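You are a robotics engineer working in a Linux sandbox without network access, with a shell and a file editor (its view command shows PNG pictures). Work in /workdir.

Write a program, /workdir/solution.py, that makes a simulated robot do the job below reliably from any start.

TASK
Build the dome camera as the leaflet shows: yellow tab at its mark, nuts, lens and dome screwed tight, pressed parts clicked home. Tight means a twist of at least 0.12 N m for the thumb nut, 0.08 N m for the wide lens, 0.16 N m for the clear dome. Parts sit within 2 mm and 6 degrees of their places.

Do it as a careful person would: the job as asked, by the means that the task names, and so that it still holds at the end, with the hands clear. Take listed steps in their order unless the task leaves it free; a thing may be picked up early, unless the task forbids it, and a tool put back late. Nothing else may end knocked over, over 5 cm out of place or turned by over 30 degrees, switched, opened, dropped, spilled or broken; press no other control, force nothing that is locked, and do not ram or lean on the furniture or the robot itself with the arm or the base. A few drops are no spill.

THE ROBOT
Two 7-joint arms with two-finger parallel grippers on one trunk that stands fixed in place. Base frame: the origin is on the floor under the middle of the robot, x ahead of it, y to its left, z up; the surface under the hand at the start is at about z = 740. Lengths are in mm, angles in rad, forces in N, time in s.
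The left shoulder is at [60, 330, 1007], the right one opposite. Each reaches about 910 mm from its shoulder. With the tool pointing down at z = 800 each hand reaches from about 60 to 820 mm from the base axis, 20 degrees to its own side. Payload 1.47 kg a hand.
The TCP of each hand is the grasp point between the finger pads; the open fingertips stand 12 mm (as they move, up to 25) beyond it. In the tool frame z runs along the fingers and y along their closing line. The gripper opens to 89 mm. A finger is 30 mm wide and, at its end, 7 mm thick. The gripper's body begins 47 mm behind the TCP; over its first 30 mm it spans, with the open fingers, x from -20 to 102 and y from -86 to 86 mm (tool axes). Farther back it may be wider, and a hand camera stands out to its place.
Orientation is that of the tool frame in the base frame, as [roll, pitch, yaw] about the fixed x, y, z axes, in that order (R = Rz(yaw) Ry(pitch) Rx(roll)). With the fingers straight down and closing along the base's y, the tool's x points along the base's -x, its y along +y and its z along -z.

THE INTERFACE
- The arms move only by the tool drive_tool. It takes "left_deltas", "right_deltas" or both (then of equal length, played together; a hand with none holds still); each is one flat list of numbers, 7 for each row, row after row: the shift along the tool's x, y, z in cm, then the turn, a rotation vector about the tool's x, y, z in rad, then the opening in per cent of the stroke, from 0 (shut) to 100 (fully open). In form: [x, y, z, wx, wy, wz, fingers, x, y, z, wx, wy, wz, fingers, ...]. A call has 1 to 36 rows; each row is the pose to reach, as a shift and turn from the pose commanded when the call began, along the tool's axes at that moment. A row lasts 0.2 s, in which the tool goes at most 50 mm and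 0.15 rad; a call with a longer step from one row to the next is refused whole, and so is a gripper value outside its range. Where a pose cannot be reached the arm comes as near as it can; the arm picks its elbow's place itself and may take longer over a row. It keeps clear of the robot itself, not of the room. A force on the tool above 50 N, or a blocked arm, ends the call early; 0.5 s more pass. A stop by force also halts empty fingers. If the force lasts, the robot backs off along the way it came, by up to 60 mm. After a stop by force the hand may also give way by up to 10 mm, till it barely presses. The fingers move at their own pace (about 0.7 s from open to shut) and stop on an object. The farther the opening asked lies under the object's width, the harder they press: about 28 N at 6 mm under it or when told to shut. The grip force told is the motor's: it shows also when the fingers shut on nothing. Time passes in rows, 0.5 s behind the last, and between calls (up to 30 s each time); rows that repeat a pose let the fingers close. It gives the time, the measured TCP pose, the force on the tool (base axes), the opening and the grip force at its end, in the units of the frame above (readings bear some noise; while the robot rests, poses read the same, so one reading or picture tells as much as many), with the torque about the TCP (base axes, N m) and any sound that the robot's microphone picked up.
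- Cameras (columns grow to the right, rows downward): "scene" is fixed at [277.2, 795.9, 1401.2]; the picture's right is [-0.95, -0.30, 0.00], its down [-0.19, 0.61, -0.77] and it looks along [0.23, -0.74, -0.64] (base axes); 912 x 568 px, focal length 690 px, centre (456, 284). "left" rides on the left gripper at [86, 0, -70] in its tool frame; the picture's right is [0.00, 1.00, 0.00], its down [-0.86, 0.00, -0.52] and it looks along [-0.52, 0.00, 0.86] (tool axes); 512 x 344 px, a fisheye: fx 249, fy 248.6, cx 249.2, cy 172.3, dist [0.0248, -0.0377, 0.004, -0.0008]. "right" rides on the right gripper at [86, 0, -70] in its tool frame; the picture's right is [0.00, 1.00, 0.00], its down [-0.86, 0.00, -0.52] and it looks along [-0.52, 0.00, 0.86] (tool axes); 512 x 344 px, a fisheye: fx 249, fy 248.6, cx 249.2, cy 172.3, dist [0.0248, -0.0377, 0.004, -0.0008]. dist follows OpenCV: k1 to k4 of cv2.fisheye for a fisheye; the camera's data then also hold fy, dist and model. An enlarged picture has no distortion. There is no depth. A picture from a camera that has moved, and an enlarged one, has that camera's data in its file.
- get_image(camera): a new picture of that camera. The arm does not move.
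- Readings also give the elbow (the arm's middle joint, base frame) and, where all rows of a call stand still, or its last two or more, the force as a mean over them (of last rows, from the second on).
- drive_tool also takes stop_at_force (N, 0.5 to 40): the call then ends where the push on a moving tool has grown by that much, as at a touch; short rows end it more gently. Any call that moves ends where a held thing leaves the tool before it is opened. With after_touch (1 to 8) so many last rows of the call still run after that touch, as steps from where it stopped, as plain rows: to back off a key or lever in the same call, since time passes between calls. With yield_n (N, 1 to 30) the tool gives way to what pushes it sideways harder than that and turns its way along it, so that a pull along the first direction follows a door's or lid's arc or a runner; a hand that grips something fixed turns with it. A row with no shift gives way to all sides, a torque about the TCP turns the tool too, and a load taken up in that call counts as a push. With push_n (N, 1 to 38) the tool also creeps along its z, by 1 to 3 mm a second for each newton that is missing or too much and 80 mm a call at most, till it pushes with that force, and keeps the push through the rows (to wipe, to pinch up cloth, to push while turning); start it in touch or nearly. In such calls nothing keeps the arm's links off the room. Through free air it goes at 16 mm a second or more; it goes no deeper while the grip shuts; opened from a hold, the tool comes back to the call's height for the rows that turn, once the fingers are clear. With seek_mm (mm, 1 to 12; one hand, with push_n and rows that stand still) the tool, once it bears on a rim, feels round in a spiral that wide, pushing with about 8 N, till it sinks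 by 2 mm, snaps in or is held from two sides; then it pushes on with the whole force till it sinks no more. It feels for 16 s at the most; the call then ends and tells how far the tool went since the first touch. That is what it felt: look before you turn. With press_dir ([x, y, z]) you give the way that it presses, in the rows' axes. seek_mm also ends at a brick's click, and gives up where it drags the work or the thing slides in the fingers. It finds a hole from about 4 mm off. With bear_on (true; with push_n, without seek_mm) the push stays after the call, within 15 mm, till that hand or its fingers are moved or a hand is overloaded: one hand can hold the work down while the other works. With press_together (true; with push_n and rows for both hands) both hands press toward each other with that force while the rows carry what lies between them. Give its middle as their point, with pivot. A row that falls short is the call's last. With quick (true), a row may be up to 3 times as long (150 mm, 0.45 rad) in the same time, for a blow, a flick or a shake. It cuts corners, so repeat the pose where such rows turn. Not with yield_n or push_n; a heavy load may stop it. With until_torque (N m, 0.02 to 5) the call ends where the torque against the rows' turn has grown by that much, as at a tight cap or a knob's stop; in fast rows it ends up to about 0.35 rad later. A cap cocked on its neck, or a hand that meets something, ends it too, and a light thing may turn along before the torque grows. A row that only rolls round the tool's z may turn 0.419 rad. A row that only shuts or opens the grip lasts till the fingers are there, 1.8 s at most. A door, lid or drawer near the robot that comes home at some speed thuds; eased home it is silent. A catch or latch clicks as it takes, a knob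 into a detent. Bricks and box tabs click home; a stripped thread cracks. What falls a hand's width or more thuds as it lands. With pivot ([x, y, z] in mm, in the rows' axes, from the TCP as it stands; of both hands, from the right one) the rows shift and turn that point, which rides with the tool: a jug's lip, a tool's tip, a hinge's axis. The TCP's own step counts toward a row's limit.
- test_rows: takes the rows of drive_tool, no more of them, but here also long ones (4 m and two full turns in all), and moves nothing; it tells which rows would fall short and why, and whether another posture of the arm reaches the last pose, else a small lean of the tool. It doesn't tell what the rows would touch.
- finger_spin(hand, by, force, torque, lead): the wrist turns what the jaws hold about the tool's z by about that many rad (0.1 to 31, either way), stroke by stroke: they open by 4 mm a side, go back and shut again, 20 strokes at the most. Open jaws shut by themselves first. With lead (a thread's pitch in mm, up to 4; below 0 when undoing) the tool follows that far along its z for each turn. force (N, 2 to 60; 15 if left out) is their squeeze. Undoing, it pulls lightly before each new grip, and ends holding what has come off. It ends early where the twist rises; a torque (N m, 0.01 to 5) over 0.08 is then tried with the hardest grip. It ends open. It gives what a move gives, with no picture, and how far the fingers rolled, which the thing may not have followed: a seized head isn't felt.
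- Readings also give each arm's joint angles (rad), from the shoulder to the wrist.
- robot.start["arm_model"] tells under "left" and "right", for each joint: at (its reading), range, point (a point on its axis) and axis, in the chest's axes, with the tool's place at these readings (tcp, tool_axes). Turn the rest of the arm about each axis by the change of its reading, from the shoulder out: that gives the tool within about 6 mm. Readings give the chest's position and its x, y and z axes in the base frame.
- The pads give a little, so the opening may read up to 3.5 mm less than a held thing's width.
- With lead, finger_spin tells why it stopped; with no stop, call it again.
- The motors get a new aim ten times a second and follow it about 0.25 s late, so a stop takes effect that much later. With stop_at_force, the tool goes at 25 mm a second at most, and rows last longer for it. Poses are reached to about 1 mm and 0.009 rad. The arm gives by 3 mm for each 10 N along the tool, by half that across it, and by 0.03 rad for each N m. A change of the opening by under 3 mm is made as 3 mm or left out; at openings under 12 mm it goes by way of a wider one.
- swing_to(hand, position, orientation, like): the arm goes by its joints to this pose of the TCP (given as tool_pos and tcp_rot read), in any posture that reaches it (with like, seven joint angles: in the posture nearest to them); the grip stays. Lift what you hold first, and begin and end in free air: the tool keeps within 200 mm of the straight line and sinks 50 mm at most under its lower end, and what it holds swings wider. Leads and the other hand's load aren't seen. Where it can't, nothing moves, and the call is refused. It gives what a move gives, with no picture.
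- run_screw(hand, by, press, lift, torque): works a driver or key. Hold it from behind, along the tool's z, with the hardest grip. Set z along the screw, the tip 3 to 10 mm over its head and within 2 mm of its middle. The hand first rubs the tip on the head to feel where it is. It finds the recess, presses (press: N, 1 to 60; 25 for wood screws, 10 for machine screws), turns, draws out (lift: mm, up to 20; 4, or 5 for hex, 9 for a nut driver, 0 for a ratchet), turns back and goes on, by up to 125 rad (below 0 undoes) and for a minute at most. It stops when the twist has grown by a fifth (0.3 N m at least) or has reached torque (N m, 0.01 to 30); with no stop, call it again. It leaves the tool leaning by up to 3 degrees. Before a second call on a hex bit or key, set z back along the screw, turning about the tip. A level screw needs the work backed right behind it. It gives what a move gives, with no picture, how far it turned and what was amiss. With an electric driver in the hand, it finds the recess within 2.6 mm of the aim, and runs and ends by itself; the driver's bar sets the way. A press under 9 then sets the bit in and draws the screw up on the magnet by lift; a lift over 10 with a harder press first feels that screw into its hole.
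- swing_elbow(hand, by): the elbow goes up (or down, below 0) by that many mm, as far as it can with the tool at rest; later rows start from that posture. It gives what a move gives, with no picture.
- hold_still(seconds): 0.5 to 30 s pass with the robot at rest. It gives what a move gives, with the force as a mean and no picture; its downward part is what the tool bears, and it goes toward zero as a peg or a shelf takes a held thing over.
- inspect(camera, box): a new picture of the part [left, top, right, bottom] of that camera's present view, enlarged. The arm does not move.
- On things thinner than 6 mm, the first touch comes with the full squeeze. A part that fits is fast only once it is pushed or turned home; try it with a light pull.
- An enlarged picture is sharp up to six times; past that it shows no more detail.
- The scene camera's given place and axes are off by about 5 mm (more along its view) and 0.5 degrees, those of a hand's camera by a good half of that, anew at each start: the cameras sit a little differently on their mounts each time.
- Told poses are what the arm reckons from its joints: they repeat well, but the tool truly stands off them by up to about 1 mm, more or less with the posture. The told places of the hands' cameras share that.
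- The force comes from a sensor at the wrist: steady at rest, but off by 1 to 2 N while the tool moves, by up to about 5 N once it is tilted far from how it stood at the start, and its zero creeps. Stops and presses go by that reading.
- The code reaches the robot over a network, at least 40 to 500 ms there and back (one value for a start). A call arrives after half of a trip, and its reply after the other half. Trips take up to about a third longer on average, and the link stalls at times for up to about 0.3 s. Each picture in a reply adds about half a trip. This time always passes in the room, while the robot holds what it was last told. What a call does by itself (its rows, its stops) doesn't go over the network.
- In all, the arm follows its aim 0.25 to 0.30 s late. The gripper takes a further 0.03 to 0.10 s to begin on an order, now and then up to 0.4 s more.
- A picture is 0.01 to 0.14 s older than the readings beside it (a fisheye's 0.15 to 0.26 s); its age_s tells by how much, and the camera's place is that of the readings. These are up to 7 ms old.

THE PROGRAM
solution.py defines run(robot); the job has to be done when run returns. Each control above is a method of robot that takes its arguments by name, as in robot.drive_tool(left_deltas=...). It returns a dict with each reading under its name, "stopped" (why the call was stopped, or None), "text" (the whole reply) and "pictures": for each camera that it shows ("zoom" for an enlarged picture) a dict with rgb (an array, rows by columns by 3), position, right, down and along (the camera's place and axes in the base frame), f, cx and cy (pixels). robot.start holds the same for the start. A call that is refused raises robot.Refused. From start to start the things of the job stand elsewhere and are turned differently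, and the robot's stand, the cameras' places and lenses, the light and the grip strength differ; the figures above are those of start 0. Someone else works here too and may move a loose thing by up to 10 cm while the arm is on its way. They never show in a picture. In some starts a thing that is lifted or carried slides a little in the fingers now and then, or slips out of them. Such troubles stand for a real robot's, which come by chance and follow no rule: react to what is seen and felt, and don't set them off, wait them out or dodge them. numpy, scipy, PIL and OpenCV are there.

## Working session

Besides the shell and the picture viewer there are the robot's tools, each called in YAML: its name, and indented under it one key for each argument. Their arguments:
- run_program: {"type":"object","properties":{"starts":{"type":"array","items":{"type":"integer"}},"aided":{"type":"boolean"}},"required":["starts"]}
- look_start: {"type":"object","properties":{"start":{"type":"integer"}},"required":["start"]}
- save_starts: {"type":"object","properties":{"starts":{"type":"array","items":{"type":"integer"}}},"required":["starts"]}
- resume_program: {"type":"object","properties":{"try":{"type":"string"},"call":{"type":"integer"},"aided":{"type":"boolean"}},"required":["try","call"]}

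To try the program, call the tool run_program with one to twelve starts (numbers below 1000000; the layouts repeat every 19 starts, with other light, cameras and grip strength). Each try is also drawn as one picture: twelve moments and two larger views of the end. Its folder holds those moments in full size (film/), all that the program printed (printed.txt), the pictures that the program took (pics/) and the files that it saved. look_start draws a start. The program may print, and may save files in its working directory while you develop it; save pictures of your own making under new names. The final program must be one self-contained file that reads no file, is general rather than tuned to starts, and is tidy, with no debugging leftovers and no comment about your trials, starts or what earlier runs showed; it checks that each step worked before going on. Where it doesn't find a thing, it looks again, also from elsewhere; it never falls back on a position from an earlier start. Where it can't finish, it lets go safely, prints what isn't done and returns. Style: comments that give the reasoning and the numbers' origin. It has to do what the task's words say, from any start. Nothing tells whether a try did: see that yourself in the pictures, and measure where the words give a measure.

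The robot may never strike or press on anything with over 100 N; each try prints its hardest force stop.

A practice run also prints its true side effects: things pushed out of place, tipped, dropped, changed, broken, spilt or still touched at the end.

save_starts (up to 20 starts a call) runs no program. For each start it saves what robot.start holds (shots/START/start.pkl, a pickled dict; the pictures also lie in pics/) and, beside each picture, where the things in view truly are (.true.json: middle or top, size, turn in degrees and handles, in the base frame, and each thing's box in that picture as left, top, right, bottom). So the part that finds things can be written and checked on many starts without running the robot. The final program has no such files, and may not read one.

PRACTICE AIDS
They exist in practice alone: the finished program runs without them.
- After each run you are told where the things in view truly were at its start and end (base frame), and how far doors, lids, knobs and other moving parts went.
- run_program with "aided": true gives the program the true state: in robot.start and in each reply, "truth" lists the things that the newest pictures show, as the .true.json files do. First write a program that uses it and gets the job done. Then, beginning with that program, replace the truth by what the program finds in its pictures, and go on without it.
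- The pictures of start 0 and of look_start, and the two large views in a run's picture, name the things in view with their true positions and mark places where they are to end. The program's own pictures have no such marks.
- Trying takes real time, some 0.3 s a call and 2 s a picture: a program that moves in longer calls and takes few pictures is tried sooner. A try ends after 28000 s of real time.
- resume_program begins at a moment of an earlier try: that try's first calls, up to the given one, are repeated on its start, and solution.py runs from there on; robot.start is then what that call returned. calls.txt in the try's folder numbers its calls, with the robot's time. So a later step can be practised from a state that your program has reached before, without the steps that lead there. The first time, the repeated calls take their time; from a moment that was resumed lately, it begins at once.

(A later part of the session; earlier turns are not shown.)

```bash
cd /workdir && sed -n 1055,1200p runs/043_start60/trace.txt | cut -c1-230
```

```text
 700 1332.3    . L 3 [553.6 -51.7 827. ] y-3.00 l0.01 w0.91 s0.12 g0.0/22 [-1.5  1.2  9.6]   
 701 1333.6    . L 3 [553.7 -51.9 827. ] y-3.00 l0.02 w0.91 s0.12 g0.0/22 [-1.5  1.2 13.2]   
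 702 1334.8    . L 3 [553.6 -52.  826.9] y-3.00 l0.02 w0.91 s0.12 g0.0/22 [-1.6  1.3 16.8]   
 703 1336.1    . L 3 [553.4 -52.  826.8] y-3.00 l0.03 w0.92 s0.12 g0.0/22 [-1.3  1.1 20.4]   
 704 1337.3    . L 3 [553.2 -52.2 826.7] y-3.00 l0.03 w0.91 s0.12 g0.0/22 [-2.4  1.2 24.2]   
 705 1338.6    . L 3 [552.7 -51.6 825.7] y-3.00 l0.03 w0.92 s0.12 g0.0/22 [-1.8  1.7 26.7]   heard: snap
 706 1339.8    . L 3 [553.2 -51.9 826.8] y-3.00 l0.01 w0.91 s0.11 g0.0/23 [-1.1  0.6  1.3]   
 707 1340.9    . L 1 [553.3 -52.1 827.2] y-3.00 l0.01 w0.91 s0.11 g7.9/0 [-1.1  0.6  1.4]   
 708 1341.9    . L 2 [553.2 -52.  838.9] y-3.00 l0.01 w0.91 s0.11 g7.9/0 [-0.9  0.6  1.3]   
 708 1341.9   FIND_FITTED left night module@[ 0  0 41]
 709 1343.6    . L 5 [519.1 -56.1 839.2] y-3.00 l0.00 w0.96 s0.12 g7.9/0 [-0.8  0.6  1.2]   
 710 1343.6     FIT base with its board view 710 [553.11 -51.2  740.78] yaw 83.2 lean 0.001 sup 0.67 n 571 moved [ 0.03 -0.15 -0.08] -0.1 true-fit [-0.11  1.2  -0.78] yaw -0.2
 711 1343.6    FIT night module view 711 [553.31 -51.58 780.37] yaw 82.9 lean 0.006 sup 0.74 n 273 moved [ 0.23 -0.53 -1.48] -0.4 true-fit [0.69 0.58 0.63] yaw 0.1
 711 1343.6   = find_fitted [-0.36 -0.24 -1.41] y-0.3
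 711 1343.6  DO infrared ring@[ 0  0 45] 3
 711 1343.6   PICK Plan(0.0 right infrared ring[ 413. -244.  740.] y1.05 held[ 0.    0.   34.77] lean0.00 -> (array([553.11, -51.2 , 786.78]), 1.45))
 712 1351.2    . L 15 [380.  380.4 980.4] y-2.53 l0.00 w0.51 s0.05 g7.9/0 [-1.2  0.5  1.1]   
 713 1354.3    . R 10 [ 413.  -243.9  826.8] y1.05 l0.00 w2.29 s-0.05 g34.1/0 [-0.6 -0.3 -0.2]   
 714 1354.3     FIT infrared ring view 714 [ 412.81 -242.61  740.01] yaw 60.0 lean 0.000 sup 0.83 n 260 moved [-0.29  0.95 -0.32] 0.0 true-fit [-0.81  0.61 -0.01] yaw 48.0
 714 1354.3    CLOSE_ON right [ 412.81 -242.61  774.77] y-120.0 25.600
 715 1355.6     . R 2 [ 413.  -243.   826.9] y1.05 l0.01 w2.29 s-0.05 g34.1/0 [-0.3  0.2 -0.5]   
 715 1355.6     LOWER [ 412.81 -242.61  774.77] y-120.0 5
 716 1358.7      . R 12 [ 412.4 -242.5  775.1] y1.04 l0.00 w2.38 s0.04 g34.1/0 [-0.5  0.2 -0.4] stop_=4  
 716 1358.7     = lower 0.325
 717 1359.7     . R 1 [ 412.4 -242.5  775.2] y1.04 l0.00 w2.38 s0.04 g25.2/28 [-0.5  0.3  0. ]   
 718 1364.2   . R 19 [558.  -11.5 848.1] y1.55 l0.00 w2.34 s0.17 g0.0/22 [-0.2  0.4 -1. ]  STOP row 19: the held thing left the tool 
 718 1364.2   TROUBLE do the right hand was stopped on its way: stopped in row 19 (right hand): the held thing left the tool; the commanded pose is now the measured one
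 718 1364.2  WITHDRAW
 719 1365.0   . R 1 [558.  -11.5 848.2] y1.55 l0.00 w2.34 s0.17 g0.0/23 [-0.6  0.3 -0.7]   
 720 1366.7   . R 5 [557.7 -11.7 893.3] y1.55 l0.00 w2.31 s0.15 g0.0/22 [-0.5  0.1 -0.5]   
 721 1367.7   . R 2 [558.6 -11.6 899.3] y1.55 l0.00 w2.31 s0.15 g0.0/23 [-0.2  0.2 -0.4]   
 722 1369.1   . SWING right [ 0.2   0.51  0.45  1.61 -0.24  1.08  2.31] -> [0.56 0.47 0.   1.61 0.01 1.07 2.15] want [0.57 0.47 0.   1.63 0.   1.05 2.16] [-0.1  0.1  0.1]  
 723 1370.2   . R 2 [557.4 -11.6 893.4] y1.55 l0.01 w2.16 s-0.00 g0.0/23 [-0.9  0.4 -0.8]   
 724 1373.6   . R 14 [ 379.2 -379.7  980.3] y1.75 l0.00 w1.41 s0.17 g0.0/23 [ 0.1  0.2 -0.1]   
 724 1373.6  SURVEY
 725 1379.5   . L 23 [343.6 165.5 963.4] y0.85 l0.00 w-1.66 s0.11 g88.8/0 [-1.   0.6  1.1]   
 726 1382.3   . L 11 [336.1 120.1 959.9] y0.00 l0.00 w-2.35 s0.14 g88.8/0 [-0.9  0.6  1.5]   
 728 1384.4   . L 6 [485.8 120.1 961. ] y0.05 l0.01 w-2.65 s-0.01 g88.8/0 [-0.9  0.3  1.2]   
 729 1386.0   . L 5 [486.  119.8 959.3] y-0.00 l0.01 w-2.70 s-0.02 g88.8/0 [-1.2  0.6  1.2]   
 731 1387.7   . SWING left [ 0.96  0.04 -0.5   2.02  0.02  1.09 -2.7 ] -> [ 0.52  0.03 -0.06  2.02  0.    1.09 -2.69] want [ 0.46  0.03 -0.    2.03 -0.    1.09 -2.69] [0.3 0.1 0.2]  
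 732 1389.7   . L 6 [649.9 119.7 960.3] y0.34 l0.00 w-2.47 s-0.01 g88.8/0 [-0.9  0.4  1.2]   
 733 1391.8   . L 7 [649.7 120.  960. ] y0.01 l0.00 w-2.79 s0.01 g88.8/0 [-1.   0.3  1.3]   
 735 1394.8   . L 10 [651.2 420.7 958.9] y1.08 l0.00 w-2.29 s-0.08 g88.8/0 [-0.8  0.2  1.2]   
 736 1397.0   . L 8 [649.9 419.8 960.7] y0.38 l0.00 w-2.96 s-0.04 g88.8/0 [-0.9  0.5  1.3]   
 737 1398.3   . L 3 [650.5 420.  959.5] y0.34 l0.00 w-3.00 s-0.04 g88.8/0 [-1.   0.1  1.3]   
 739 1400.5   . L 7 [485.3 419.4 960. ] y0.94 l0.01 w-2.38 s0.02 g88.8/0 [-0.8  0.4  1.2]   
 740 1403.0   . L 9 [486.5 419.5 959.5] y0.36 l0.01 w-2.97 s0.02 g88.8/0 [-1.1  0.2  1.2]   
 742 1405.2   . L 7 [336.3 420.7 959.6] y0.94 l0.01 w-2.39 s0.13 g88.8/0 [-0.9  0.3  1.1]   
 743 1407.5   . L 8 [335.6 420.3 960.7] y0.46 l0.00 w-2.81 s0.19 g88.8/0 [-0.9  0.4  1.3]   
 745 1410.6   . L 11 [380.7 380.2 979.4] y1.43 l0.01 w-1.85 s0.02 g88.8/0 [-1.2  0.4  1.2]   
 746 1416.5   . R 23 [ 351.  -209.8  966.5] y-1.64 l0.00 w-0.79 s0.32 g88.8/0 [-0.2  0.  -0.6]   
 747 1420.3   . R 16 [ 335.7 -119.3  960.2] y0.00 l0.01 w-2.08 s0.41 g88.8/0 [-0.8  0.3 -0.6]   
 749 1421.6   . R 2 [ 335.7 -119.4  980.4] y0.00 l0.01 w-2.08 s0.41 g88.8/0 [-0.3  0.5 -0.4]   
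 750 1423.5   . SWING right [ 1.59 -0.63 -0.78  2.39 -0.45  1.26 -2.08] -> [ 0.66 -0.42 -0.01  2.41 -0.01  1.16 -2.48] want [ 0.66 -0.41  0.    2.46 -0.    1.09 -2.49] [ 0.3 -0.1 -0.5]  
 751 1424.5   . R 2 [ 335.3 -119.   961.2] y-0.00 l0.00 w-2.48 s0.01 g88.8/0 [-0.6  0.6 -0.3]   
 752 1426.3   . R 6 [ 486.5 -119.8  959.7] y-0.18 l0.01 w-2.50 s0.00 g88.8/0 [-0.3  0.2 -0.2]   
 753 1428.2   . R 6 [ 485.1 -119.8  959.6] y-0.00 l0.00 w-2.68 s-0.01 g88.8/0 [-0.6  0.5 -0.2]   
 755 1430.4   . R 6 [ 650.6 -119.2  960.4] y-0.36 l0.00 w-2.49 s-0.04 g88.8/0 [-0.7  0.5 -0.6]   
 756 1432.5   . R 7 [ 649.8 -120.7  960.2] y0.01 l0.00 w-2.83 s-0.02 g88.8/0 [-0.3  0.3 -0.6]   
 758 1435.7   . R 11 [ 649.  -419.4  958.8] y-1.12 l0.01 w-2.30 s-0.12 g88.8/0 [ 0.   0.2 -0.5]   
 759 1437.9   . R 8 [ 649.9 -420.5  960.5] y-0.42 l0.00 w-2.95 s-0.08 g88.8/0 [-0.6  0.5 -0.5]   
 760 1439.2   . R 3 [ 649.9 -419.8  959.4] y-0.37 l0.00 w-3.00 s-0.08 g88.8/0 [-0.5  0.7 -0.5]   
 762 1441.4   . R 7 [ 485.7 -420.2  960.4] y-0.98 l0.00 w-2.34 s0.04 g88.8/0 [-1.1  0.  -0.9]   
 763 1443.8   . R 9 [ 486.8 -420.   960.5] y-0.35 l0.00 w-2.96 s0.03 g88.8/0 [-0.5  0.5 -0.7]   
 765 1446.1   . R 7 [ 336.1 -419.7  960.1] y-0.93 l0.00 w-2.35 s0.18 g88.8/0 [-0.6  0.3 -0.6]   
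 766 1448.3   . R 8 [ 336.  -419.7  960. ] y-0.46 l0.00 w-2.75 s0.24 g88.8/0 [-0.5  0.3 -0.7]   
 767 1448.3   LEARN 12 missing ['infrared ring'] work (array([554.62, -51.86, 740.02]), 1.45) leaflet [(np.float64(819.0), -0.09)] trays 2
 767 1448.3      seal[430. -76.]0.85 liner[ 567. -401.]0.72 dome[ 714. -291.]0.69 lens[ 416. -350.]0.66 housing[ 673. -403.]0.93
 768 1467.4   . R 11 [ 379.4 -380.2  979.6] y-1.41 l0.01 w-1.82 s0.07 g88.8/0 [-0.7  0.6  0. ]   
 769 1470.4   . L 11 [399.5  19.9 959.2] y0.18 l0.01 w-2.23 s-0.00 g88.8/0 [-1.4  0.7  1.2]   
 770 1472.3   . L 6 [400.6  20.6 960.3] y0.00 l0.00 w-2.41 s-0.01 g88.8/0 [-1.   0.4  1.1]   
 772 1474.3   . L 6 [570.4  19.4 959.4] y0.17 l0.00 w-2.36 s0.07 g88.8/0 [-1.   0.4  0.9]   
 773 1476.2   . L 6 [569.4  19.7 960.1] y-0.00 l0.00 w-2.52 s0.08 g88.8/0 [-1.   0.3  1.2]   
 775 1478.8   . L 8 [570.2 270.4 960. ] y0.75 l0.00 w-2.28 s0.00 g88.8/0 [-1.1  0.3  1. ]   
 776 1481.4   . L 10 [569.8 269.7 959.6] y0.04 l0.00 w-2.97 s0.01 g88.8/0 [-1.1  0.3  1.2]   
 778 1484.5   . L 11 [571.7 520.2 960.9] y1.28 l0.00 w-2.25 s-0.03 g88.8/0 [-0.8  0.3  1.1]   
 779 1486.7   . L 8 [569.9 520.1 959.5] y0.54 l0.00 w-2.97 s-0.01 g88.8/0 [-1.   0.4  1.2]   
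 781 1489.0   . L 7 [399.2 520.5 959.8] y1.23 l0.01 w-2.39 s0.04 g88.8/0 [-0.9  0.2  0.9]   
 782 1491.4   . L 9 [400.5 519.7 960.2] y0.66 l0.01 w-2.94 s0.05 g88.8/0 [-1.   0.3  1.2]   
 784 1493.9   . L 8 [399.7 269.9 960.6] y0.71 l0.00 w-2.33 s-0.08 g88.8/0 [-1.   0.3  1.5]   
 785 1495.9   . L 7 [399.8 270.2 959.5] y0.05 l0.00 w-2.95 s-0.03 g88.8/0 [-1.   0.3  1.3]   
 786 1497.2   . L 3 [400.2 270.2 959.8] y0.01 l0.00 w-2.99 s-0.03 g88.8/0 [-0.9  0.2  1.3]   
 788 1501.1   . L 15 [380.2 379.8 980.9] y1.53 l0.01 w-1.83 s-0.07 g88.8/0 [-1.   0.3  1.3]   
 789 1504.3   . R 12 [398.7 -19.7 961.2] y-0.13 l0.01 w-2.29 s-0.01 g88.8/0 [-0.2  0.3 -0.3]   
 790 1506.0   . R 5 [400.8 -20.1 960.2] y0.00 l0.01 w-2.41 s-0.00 g88.8/0 [-0.6  0.7 -0.5]   
 792 1508.2   . R 6 [569.9 -20.2 959.6] y-0.16 l0.00 w-2.40 s0.04 g88.8/0 [-0.3  0.4 -1. ]   
 793 1510.0   . R 6 [569.5 -19.7 960.1] y-0.01 l0.01 w-2.55 s0.04 g88.8/0 [-0.2  0.  -0.8]   
 795 1512.6   . R 8 [ 570.6 -270.5  959.2] y-0.78 l0.00 w-2.25 s-0.01 g88.8/0 [-0.4  0.4 -0.4]   
 796 1514.9   . R 8 [ 570.5 -269.7  960.3] y-0.04 l0.00 w-2.99 s0.00 g88.8/0 [-0.8  0.2 -0.3]   
 798 1518.1   . R 12 [ 570.8 -519.9  959.1] y-1.29 l0.01 w-2.26 s-0.05 g88.8/0 [-0.2  0.5 -0.8]   
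 799 1520.3   . R 8 [ 569.7 -519.9  959.7] y-0.55 l0.00 w-2.98 s-0.03 g88.8/0 [-0.6  0.6 -0.6]   
 800 1521.6   . R 3 [ 569.9 -519.9  959.9] y-0.54 l0.01 w-3.00 s-0.04 g88.8/0 [-0.3  0.6 -0.2]   
 802 1524.0   . R 8 [ 399.6 -520.   960.4] y-1.25 l0.01 w-2.34 s0.06 g88.8/0 [-0.4  0.1 -0.8]   
 803 1526.5   . R 9 [ 400.1 -520.4  960.3] y-0.66 l0.00 w-2.91 s0.08 g88.8/0 [-0.1  0.5 -0.4]   
 805 1529.1   . R 8 [ 399.7 -269.   960.9] y-0.68 l0.00 w-2.32 s-0.04 g88.8/0 [-0.1  0.2 -0.6]   
 806 1531.2   . R 7 [ 400.  -270.6  959.8] y-0.01 l0.00 w-2.95 s0.01 g88.8/0 [-0.5  0.4 -0.6]   
 807 1531.2   LEARN 24 missing ['infrared ring'] work (array([554.62, -51.86, 740.02]), 1.45) leaflet [(np.float64(819.0), -0.09)] trays 2
 807 1531.2      seal[430. -76.]0.94 housing[ 673. -403.]0.93 liner[ 566. -401.]0.76 dome[ 714. -291.]0.69 lens[ 416. -350.]0.66
 808 1560.7   . R 9 [554.9 -51.7 826.7] y-0.42 l0.00 w-2.15 s0.05 g88.8/0 [-0.4 -0.1 -0.6]   
 809 1563.0   . R 8 [554.8 -52.2 828. ] y-0.00 l0.00 w-2.54 s0.09 g88.8/0 [-0.4  0.6 -0.6]   
 810 1563.0    FIT base with its board view 810 [553.26 -50.8  740.97] yaw 83.3 lean 0.001 sup 0.76 n 514 moved [-1.36  1.06  0.95] -0.0 true-fit [-0.26  0.8  -0.97] yaw -0.3
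 810 1563.0    FIT base with its board view 810 [553.25 -50.82 741.01] yaw 83.2 lean 0.001 sup 0.78 n 516 moved [-1.38  1.05  0.99] -0.1 true-fit [-0.25  0.82 -1.01] yaw -0.2
 810 1563.0    FIT base with its board view 810 [553.29 -50.87 741.03] yaw -172.5 lean 0.002 sup 0.50 n 526 moved [-1.33  1.    1.01] 104.2 true-fit [-0.29  0.87 -1.03] yaw -104.5
 810 1563.0    FIT base with its board view 810 [553.38 -50.9  740.51] yaw -86.5 lean 0.002 sup 0.46 n 480 moved [-1.24  0.97  0.49] -169.7 true-fit [-0.38  0.9  -0.51] yaw 169.5
 810 1563.0    FIT base with its board view 810 [547.   -56.87 739.93] yaw -6.6 lean 0.002 sup 0.43 n 532 moved [-7.63 -5.   -0.09] -89.8 true-fit [6.   6.87 0.07] yaw 89.6
 810 1563.0  DO infrared ring@[ 0  0 45] 3
 811 1566.3   . R 5 [553.7 -51.2 826.8] y-0.00 l0.00 w-2.54 s0.09 g88.8/0 [ 0.   0.1 -0.6]   
 811 1566.3   FIND_FITTED right infrared ring@[ 0  0 45]
 812 1568.0    . R 5 [587.9 -51.1 827.4] y-0.00 l0.00 w-2.56 s0.09 g88.8/0 [-0.1  0.3 -0.5]   
 813 1568.0     FIT base with its board view 813 [553.87 -50.82 740.83] yaw 83.3 lean 0.001 sup 0.73 n 493 moved [ 0.61 -0.02 -0.14] 0.0 true-fit [-0.87  0.82 -0.83] yaw -0.3
 814 1568.0    FIT infrared ring view 814 [553.72 -50.74 785.93] yaw 83.3 lean 0.002 sup 0.48 n 260 moved [ 0.46  0.06 -0.04] 0.0 true-fit [  2.28  54.74 -52.93] yaw 54.7
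 814 1568.0   = find_fitted [0.06 0.16 0.1 ] y-0.0
 814 1568.0   PRESS_HOME right infrared ring@[ 0  0 45]
 815 1572.1    . R 5 [553.8 -50.2 838.5] y-0.12 l0.00 w-2.43 s0.08 g27.6/0 [-0.2  0.4 -0.2]   
 815 1572.1    LOWER [553.87 -50.82 824.  ] y173.3 5
 816 1573.5     . R 4 [554.3 -51.6 823.5] y-0.12 l0.00 w-2.42 s0.09 g27.6/0 [-0.1  0.5 -0.4] stop_=4  
 816 1573.5    = lower -0.501
 817 1574.8    . R 3 [553.7 -49.6 825.3] y-0.12 l0.01 w-2.42 s0.08 g27.6/0 [-0.8  0.3 -0.3]   
 818 1576.0    . R 3 [553.7 -51.7 822.7] y-0.12 l0.00 w-2.42 s0.09 g27.6/0 [-0.6  0.  -0.2]   
 819 1577.3    . R 3 [554.  -50.6 824.8] y-0.12 l0.01 w-2.43 s0.08 g27.6/0 [-0.8  0.1 -0.4]   
 819 1577.3    LOWER [553.87 -50.82 816.  ] y173.3 1.200 7
 820 1579.7     . R 9 [553.7 -50.6 815.9] y-0.12 l0.00 w-2.42 s0.09 g27.6/0 [-0.7  0.  -0.1] stop_=4  
 820 1579.7    = lower -0.101
 821 1581.0    . R 3 [552.8 -51.4 812.9] y-0.12 l0.00 w-2.42 s0.09 g27.6/0 [-0.2  0.1 -0.3]   
 822 1582.2    . R 3 [552.3 -51.3 810. ] y-0.12 l0.00 w-2.42 s0.09 g27.6/0 [-0.6 -0.2  0. ]   
 823 1583.5    . R 3 [552.3 -51.2 809.8] y-0.12 l0.00 w-2.42 s0.09 g27.6/0 [-2.3 -0.3  4.6]   
 824 1584.7    . R 3 [552.2 -51.2 809.7] y-0.12 l0.01 w-2.41 s0.09 g27.6/0 [-0.9 -0.3  8.3]   
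 825 1586.0    . R 3 [552.1 -51.4 809.6] y-0.12 l0.01 w-2.41 s0.10 g28.1/1 [-1.1 -0.1 12.5]   
 826 1587.2    . R 3 [552.1 -51.3 809.5] y-0.12 l0.02 w-2.41 s0.10 g28.3/2 [-1.8 -0.9 16.8]   
 827 1588.5    . R 3 [551.9 -51.3 809.3] y-0.12 l0.02 w-2.41 s0.10 g28.8/2 [-2.6 -1.1 21. ]   
 828 1589.7    . R 3 [552.1 -51.3 809.7] y-0.12 l0.02 w-2.41 s0.10 g25.9/11 [-3.4 -1.3 26.5]   
 829 1590.9    . R 3 [552.  -51.3 809.6] y-0.12 l0.03 w-2.41 s0.10 g25.9/11 [-2.1 -0.8 30.4]   
 830 1592.2    . R 3 [552.  -51.3 809.6] y-0.12 l0.03 w-2.41 s0.10 g25.9/12 [-2.3 -0.4 34.2]   
 831 1593.4    . R 3 [552.  -51.2 809.5] y-0.12 l0.03 w-2.40 s0.10 g25.9/11 [-3.2 -1.4 38.5]   
 832 1594.7    . R 3 [551.9 -51.2 809.5] y-0.12 l0.04 w-2.40 s0.11 g25.9/11 [-1.6 -0.3 41.9]   
 833 1595.9    . R 3 [551.9 -51.2 809.5] y-0.12 l0.04 w-2.40 s0.11 g25.9/11 [-3.3 -1.5 45.5]   
 834 1597.2    . R 3 [551.9 -51.2 809.5] y-0.12 l0.04 w-2.40 s0.11 g25.9/11 [-2.   0.1 45.8]   
 835 1598.9    . R 3 [554.7 -50.3 815.8] y-0.12 l0.00 w-2.43 s0.08 g28.1/0 [-0.5  0.  -0.2]   heard: pop
 836 1600.0    . R 1 [554.6 -50.3 815.8] y-0.12 l0.00 w-2.43 s0.08 g36.0/0 [-0.6  0.1 -0.3]   
 837 1601.2    . R 3 [554.8 -50.2 838.6] y-0.12 l0.00 w-2.43 s0.08 g36.0/0 [-1.   0.  -0.2]   
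 837 1601.2    TROUBLE press_home the infrared ring does not go home
 837 1601.2  WITHDRAW
 838 1602.3   . R 1 [554.8 -50.2 838.6] y-0.12 l0.00 w-2.43 s0.08 g43.9/0 [-0.8  0.  -0.4]   
 839 1603.9   . R 5 [554.1 -50.7 883.8] y-0.12 l0.00 w-2.44 s0.07 g43.9/0 [-0.5  0.3 -0.3]   
 840 1607.8   . R 16 [ 380.  -379.1  979.3] y-1.76 l0.00 w-1.49 s0.04 g43.9/0 [-0.9  0.4 -0.2]   
 840 1607.8  SURVEY
```

```bash
cd /workdir && grep -n "STOP" runs/043_start60/trace.txt | grep -v "STOP.*: force\|STOP.*: torque" | cut -c1-300; cat t30.py
```

```text
1080: 718 1364.2   . R 19 [558.  -11.5 848.1] y1.55 l0.00 w2.34 s0.17 g0.0/22 [-0.2  0.4 -1. ]  STOP row 19: the held thing left the tool 
1265: 903 1720.0    . R 3 [555.4 -51.2 816.4] y-0.11 l0.00 w-2.48 s0.04 g28.1/1 [-0.7  0.1 -0.7]  STOP row 3: the held thing left the tool 
1341: 974 1842.4    . R 3 [552.5 -51.3 810.5] y-0.11 l0.05 w-2.52 s-0.01 g26.4/0 [-1.6  2.1  2.4]  STOP row 3: the force on the tool passed its limit at 50 N (the readings are from after the stop) 
1422:1050 1972.8    . R 3 [553.  -52.4 806.8] y-0.10 l0.06 w-2.34 s0.18 g37.9/0 [ 0.1  1.  -1.3]  STOP row 1: the force on the tool passed its limit at 52 N (the readings are from after the stop) 
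1496:1119 2094.8    . R 3 [553.7 -52.6 810.2] y-0.10 l0.05 w-2.36 s0.17 g24.7/1 [-5.  -0.8  6.2]  STOP row 3: the force on the tool passed its limit at 52 N (the readings are from after the stop) 
1630:1230 2327.6   . L 8 [519.1 -11.2 965.8] y-2.40 l0.88 w-0.17 s-1.55 g0.0/22 [ 2.3 -4.3  5.4]  STOP row 6: the force on the tool passed its limit at 112 N (the readings are from after the stop) (hand on the oth heard: snap
2166:1615 3058.6    . L 3 [544.8 -70.2 826.2] y-2.72 l0.00 w1.24 s0.14 g32.9/0 [ 0.3 -1.1  0.8]  STOP row 3: the held thing left the tool 
2389:1781 3336.7    . R 3 [541.8 -68.3 803. ] y-1.69 l0.01 w-0.84 s0.12 g58.8/1 [-1.1 -0.4  1.4]  STOP row 2: the held thing left the tool 
2403:1795 3357.4    . R 3 [542.6 -68.1 803.2] y-1.68 l0.01 w-0.84 s0.12 g58.3/1 [-0.7  0.  -0.7]  STOP row 3: the held thing left the tool 
2511:1903 3545.5    . R 3 [544.8 -63.5 804. ] y-0.26 l0.04 w-2.30 s0.07 g55.7/0 [-1.3 -2.9  3.1]  STOP row 3: the held thing left the tool 
2514:1906 3551.8    . R 3 [544.5 -62.6 800.3] y-0.26 l0.02 w-2.29 s0.09 g55.7/1 [-1.   0.1  3.5]  STOP row 3: the held thing left the tool 
2520:1912 3562.1    . R 3 [544.2 -62.1 800. ] y-0.26 l0.02 w-2.28 s0.10 g58.1/0 [-0.3  1.3  0.9]  STOP row 3: the held thing left the tool heard: pop
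from lib import *
import sys
run,s=sys.argv[1],int(sys.argv[2]); ns=[int(a) for a in sys.argv[3:]]
ims=[]
for n in ns:
    v=getview(run,s,n); im=(255*(v.rgb/255.)**0.8).astype(np.uint8); ims.append(cv2.resize(im,(560,int(560*im.shape[0]/im.shape[1]))))
h=max(i.shape[0] for i in ims); ims=[np.pad(i,((0,h-i.shape[0]),(0,0),(0,0))) for i in ims]
Image.fromarray(np.concatenate(ims,1)).save('tmp/a.png')
```

```bash
cd /workdir && sed -n 1605,1640p runs/043_start60/trace.txt | cut -c1-260; sed -n 1725,1742p runs/043_start60/trace.txt | cut -c1-260; python3 t30.py 043 60 810 813 814
```

```text
1212 2288.5    . R 9 [556.6 -50.5 824.3] y1.20 l0.01 w2.38 s-0.07 g30.0/28 [-0.5  1.2  2.1] until=0.05  
1212 2288.5   TIGHTEN right wide lens@[ 0.   0.  53.5]
1213 2290.7    . R 7 [565.1 -57.6 824. ] y2.65 l0.01 w1.01 s0.03 g36.0/0 [-0.9  0.7  0.1]   
1213 2290.7    twist 0.061
1214 2291.8    . R 1 [564.  -57.7 823.8] y2.65 l0.01 w1.01 s0.03 g29.5/28 [-0.6  0.9 -0.4]   
1214 2291.8    HOLD_DOWN left -0.839 
1215 2298.4     . L 27 [380.1 379.6 980.5] y-2.41 l0.79 w-0.36 s-0.94 g0.0/23 [ 0.2 -0.9  2.8]   
1216 2301.8     . L 13 [491.6  20.1 861.6] y-2.41 l0.79 w-1.23 s-2.59 g0.0/23 [ 0.3 -0.8  2.6]   
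1217 2303.4     . L 5 [ 491.3   20.4 1008. ] y-2.41 l0.79 w-1.14 s-2.49 g0.0/23 [ 0.4 -0.9  2.6]   
1218 2307.1     . SWING left [-0.79  0.43  1.67  1.98  2.37 -0.48 -1.14] -> [ 1.49 -0.28 -0.89  2.49 -0.05  0.07  1.31] want [ 0.38  0.27  0.02  2.51 -0.71 -0.47  1.9 ] [ 0.3  0.5 -0.6]  
1219 2308.8     . L 5 [491.1  19.7 862.1] y-2.40 l0.79 w0.97 s-0.39 g0.0/23 [ 0.5 -1.   2.8]   
1220 2310.4     . L 5 [520.8 -11.8 810.1] y-2.42 l0.79 w0.88 s-0.48 g0.0/23 [ 0.5 -1.   2.8]   
1221 2311.7     . L 3 [524.  -16.6 805.6] y-2.41 l0.79 w0.80 s-0.58 g0.0/22 [ 0.5 -0.9  2.9] stop_=6  
1221 2311.7     LOWER [535.01 -28.16 805.13] y41.9 1.200 20.480 [-1.07  1.19 -0.  ]
1222 2315.3      . L 15 [533.9 -26.8 805.5] y-2.41 l0.79 w0.73 s-0.65 g0.0/23 [ 0.  -0.5  2.4] stop_=4 STOP row 15: force 
1222 2315.3     = lower 2.810
1223 2317.1     . L 6 [534.1 -27.2 800.2] y-2.41 l0.80 w0.72 s-0.66 g0.0/22 [-4.8  5.2 14.8] push_=16 bear_=True  
1223 2317.1     TROUBLE hold_down the holding hand finds no hold
1223 2317.1  WITHDRAW
1224 2318.0   . L 1 [534.2 -27.2 800.2] y-2.41 l0.80 w0.67 s-0.71 g0.0/22 [-4.5  5.  15.3]   
1225 2319.6   . L 5 [513.3  -4.3 825.2] y-2.41 l0.79 w0.71 s-0.66 g0.0/22 [ 0.6 -0.8  2.6]   
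1226 2320.7   . R 1 [566.5 -58.8 824.2] y2.65 l0.00 w1.02 s0.03 g37.7/0 [-1.   0.4 -0.5]   
1227 2322.3   . R 5 [566.1 -59.  869.8] y2.65 l0.00 w1.01 s0.02 g37.7/0 [-0.9  0.6 -0.4]   
1228 2324.6   . L 8 [ 513.4   -3.7 1115.4] y-2.41 l0.79 w1.32 s-0.05 g0.0/23 [ 0.6 -0.8  2.8]   
1229 2325.8   . SWING left [ 1.32 -0.26 -0.67  2.19  0.02  0.39  1.32] -> [ 1.09 -0.23 -0.46  2.19  0.17  0.39  1.21] want [ 0.43  0.44  0.02  2.4  -0.55 -0.51  1.78] [ 0.3  0.1 -0.3]  
1230 2327.6   . L 8 [519.1 -11.2 965.8] y-2.40 l0.88 w-0.17 s-1.55 g0.0/22 [ 2.3 -4.3  5.4]  STOP row 6: the force on the tool passed its limit at 112 N (the readings are from after the stop) (hand on the oth heard: snap
1231 2331.3   . L 14 [378.3 380.6 981.2] y-1.90 l0.02 w1.26 s0.17 g0.0/23 [-0.3  0.1  1. ]   
1232 2334.6   . R 13 [ 379.4 -378.9  980.9] y2.42 l0.00 w0.68 s0.11 g37.7/0 [-0.5  0.7 -0.1]   
1232 2334.6  SURVEY
1233 2340.5   . L 23 [349.1 203.6 966.5] y1.48 l0.00 w-0.93 s0.32 g88.8/0 [-0.1  0.2  0.9]   
1234 2344.2   . L 15 [336.7 120.1 960.4] y0.00 l0.00 w-2.10 s0.39 g88.8/0 [-0.2  0.2  1. ]   
1236 2345.4   . L 2 [336.  120.2 978.9] y0.00 l0.00 w-2.10 s0.39 g88.8/0 [-0.3  0.4  0.9]   
1237 2347.3   . SWING left [ 1.54 -0.61 -0.75  2.4  -0.43  1.24 -2.1 ] -> [ 0.65 -0.43 -0.    2.42 -0.    1.14 -2.49] want [ 0.65 -0.41  0.    2.46 -0.    1.09 -2.49] [ 0.1  0.  -0.4]  
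1238 2348.3   . L 2 [336.9 120.5 960.7] y-0.00 l0.00 w-2.49 s0.00 g88.8/0 [-0.3  0.1  1.1]   
1239 2350.5   . L 6 [485.8 120.  960.2] y0.18 l0.01 w-2.50 s0.00 g88.8/0 [-0.4  0.3  1.1]   
1240 2352.4   . L 6 [486.  120.  959.7] y0.00 l0.00 w-2.69 s-0.00 g88.8/0 [-0.4  0.2  1.1]   
1319 2528.6     . SWING left [-0.5  -0.45  1.1   2.36  1.34  0.5   0.35] -> [ 1.29 -0.26 -0.63  2.49  0.15  0.08  1.19] want [ 0.44  0.26  0.02  2.53 -0.62 -0.48  1.85] [ 0.   0.  -0.2]  
1320 2530.2     . L 5 [476.6   6.5 860.1] y-2.43 l0.78 w0.81 s-0.57 g0.0/23 [ 0.9 -1.7  3.1]   
1321 2532.0     . L 5 [505.7 -26.2 810.6] y-2.42 l0.79 w0.75 s-0.65 g0.0/22 [ 0.9 -1.3  3. ]   
1322 2533.2     . L 3 [510.2 -30.9 805.7] y-2.42 l0.79 w0.73 s-0.66 g0.0/23 [ 0.8 -1.5  3. ] stop_=6  
1322 2533.2     LOWER [520.26 -42.76 805.11] y41.4 1.200 20.480 [-1.06  1.2  -0.  ]
1323 2536.2      . L 14 [517.2 -39.9 805.7] y-2.43 l0.79 w0.59 s-0.81 g0.0/23 [ 0.2 -0.8  3.3] stop_=4 STOP row 12: force 
1323 2536.2     = lower 6.670
1324 2538.1     . L 6 [517.6 -40.9 797.3] y-2.43 l0.80 w0.58 s-0.81 g0.0/22 [-4.9  3.3 14.8] push_=16 bear_=True  
1324 2538.1     TROUBLE hold_down the holding hand finds no hold
1324 2538.1  WITHDRAW
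1325 2538.9   . L 1 [517.6 -40.9 797.3] y-2.43 l0.80 w0.58 s-0.81 g0.0/23 [-4.7  3.1 14.8]   
1326 2540.6   . L 5 [496.8 -17.  823.4] y-2.42 l0.79 w0.62 s-0.77 g0.0/23 [ 0.7 -1.5  3. ]   
1327 2541.6   . R 1 [550.9 -73.6 824.9] y2.64 l0.00 w0.94 s-0.04 g37.7/0 [-0.9  0.3 -0.1]   
1328 2543.2   . R 5 [551.3 -73.5 870.1] y2.64 l0.00 w0.95 s-0.03 g37.7/0 [-0.8  0.7  0.2]   
1329 2545.6   . L 8 [ 498.4  -16.6 1085.8] y-2.43 l0.79 w1.29 s-0.09 g0.0/23 [ 0.7 -1.6  2.8]   left hand out of reach, approached as far as the arm can: row 7 (row 7: the arm would meet the other arm; short by 32.0 mm and 0.0 rad)
1330 2546.5   . SWING left [ 1.25 -0.24 -0.57  2.26  0.08  0.3   1.29] -> [ 1.25 -0.23 -0.58  2.26  0.08  0.3   1.29] want [ 0.5   0.43  0.02  2.43 -0.46 -0.52  1.73] [ 0.4 -0.2  0.3]  
1331 2548.8   . L 7 [496.3 -16.4 822.7] y-2.43 l0.79 w-0.44 s-1.82 g0.0/23 [ 0.8 -1.5  3.2]   
1332 2552.9   . L 14 [379.  379.2 979.8] y-1.84 l0.00 w1.38 s0.24 g0.0/22 [-0.1 -0.6  1.1]   
```

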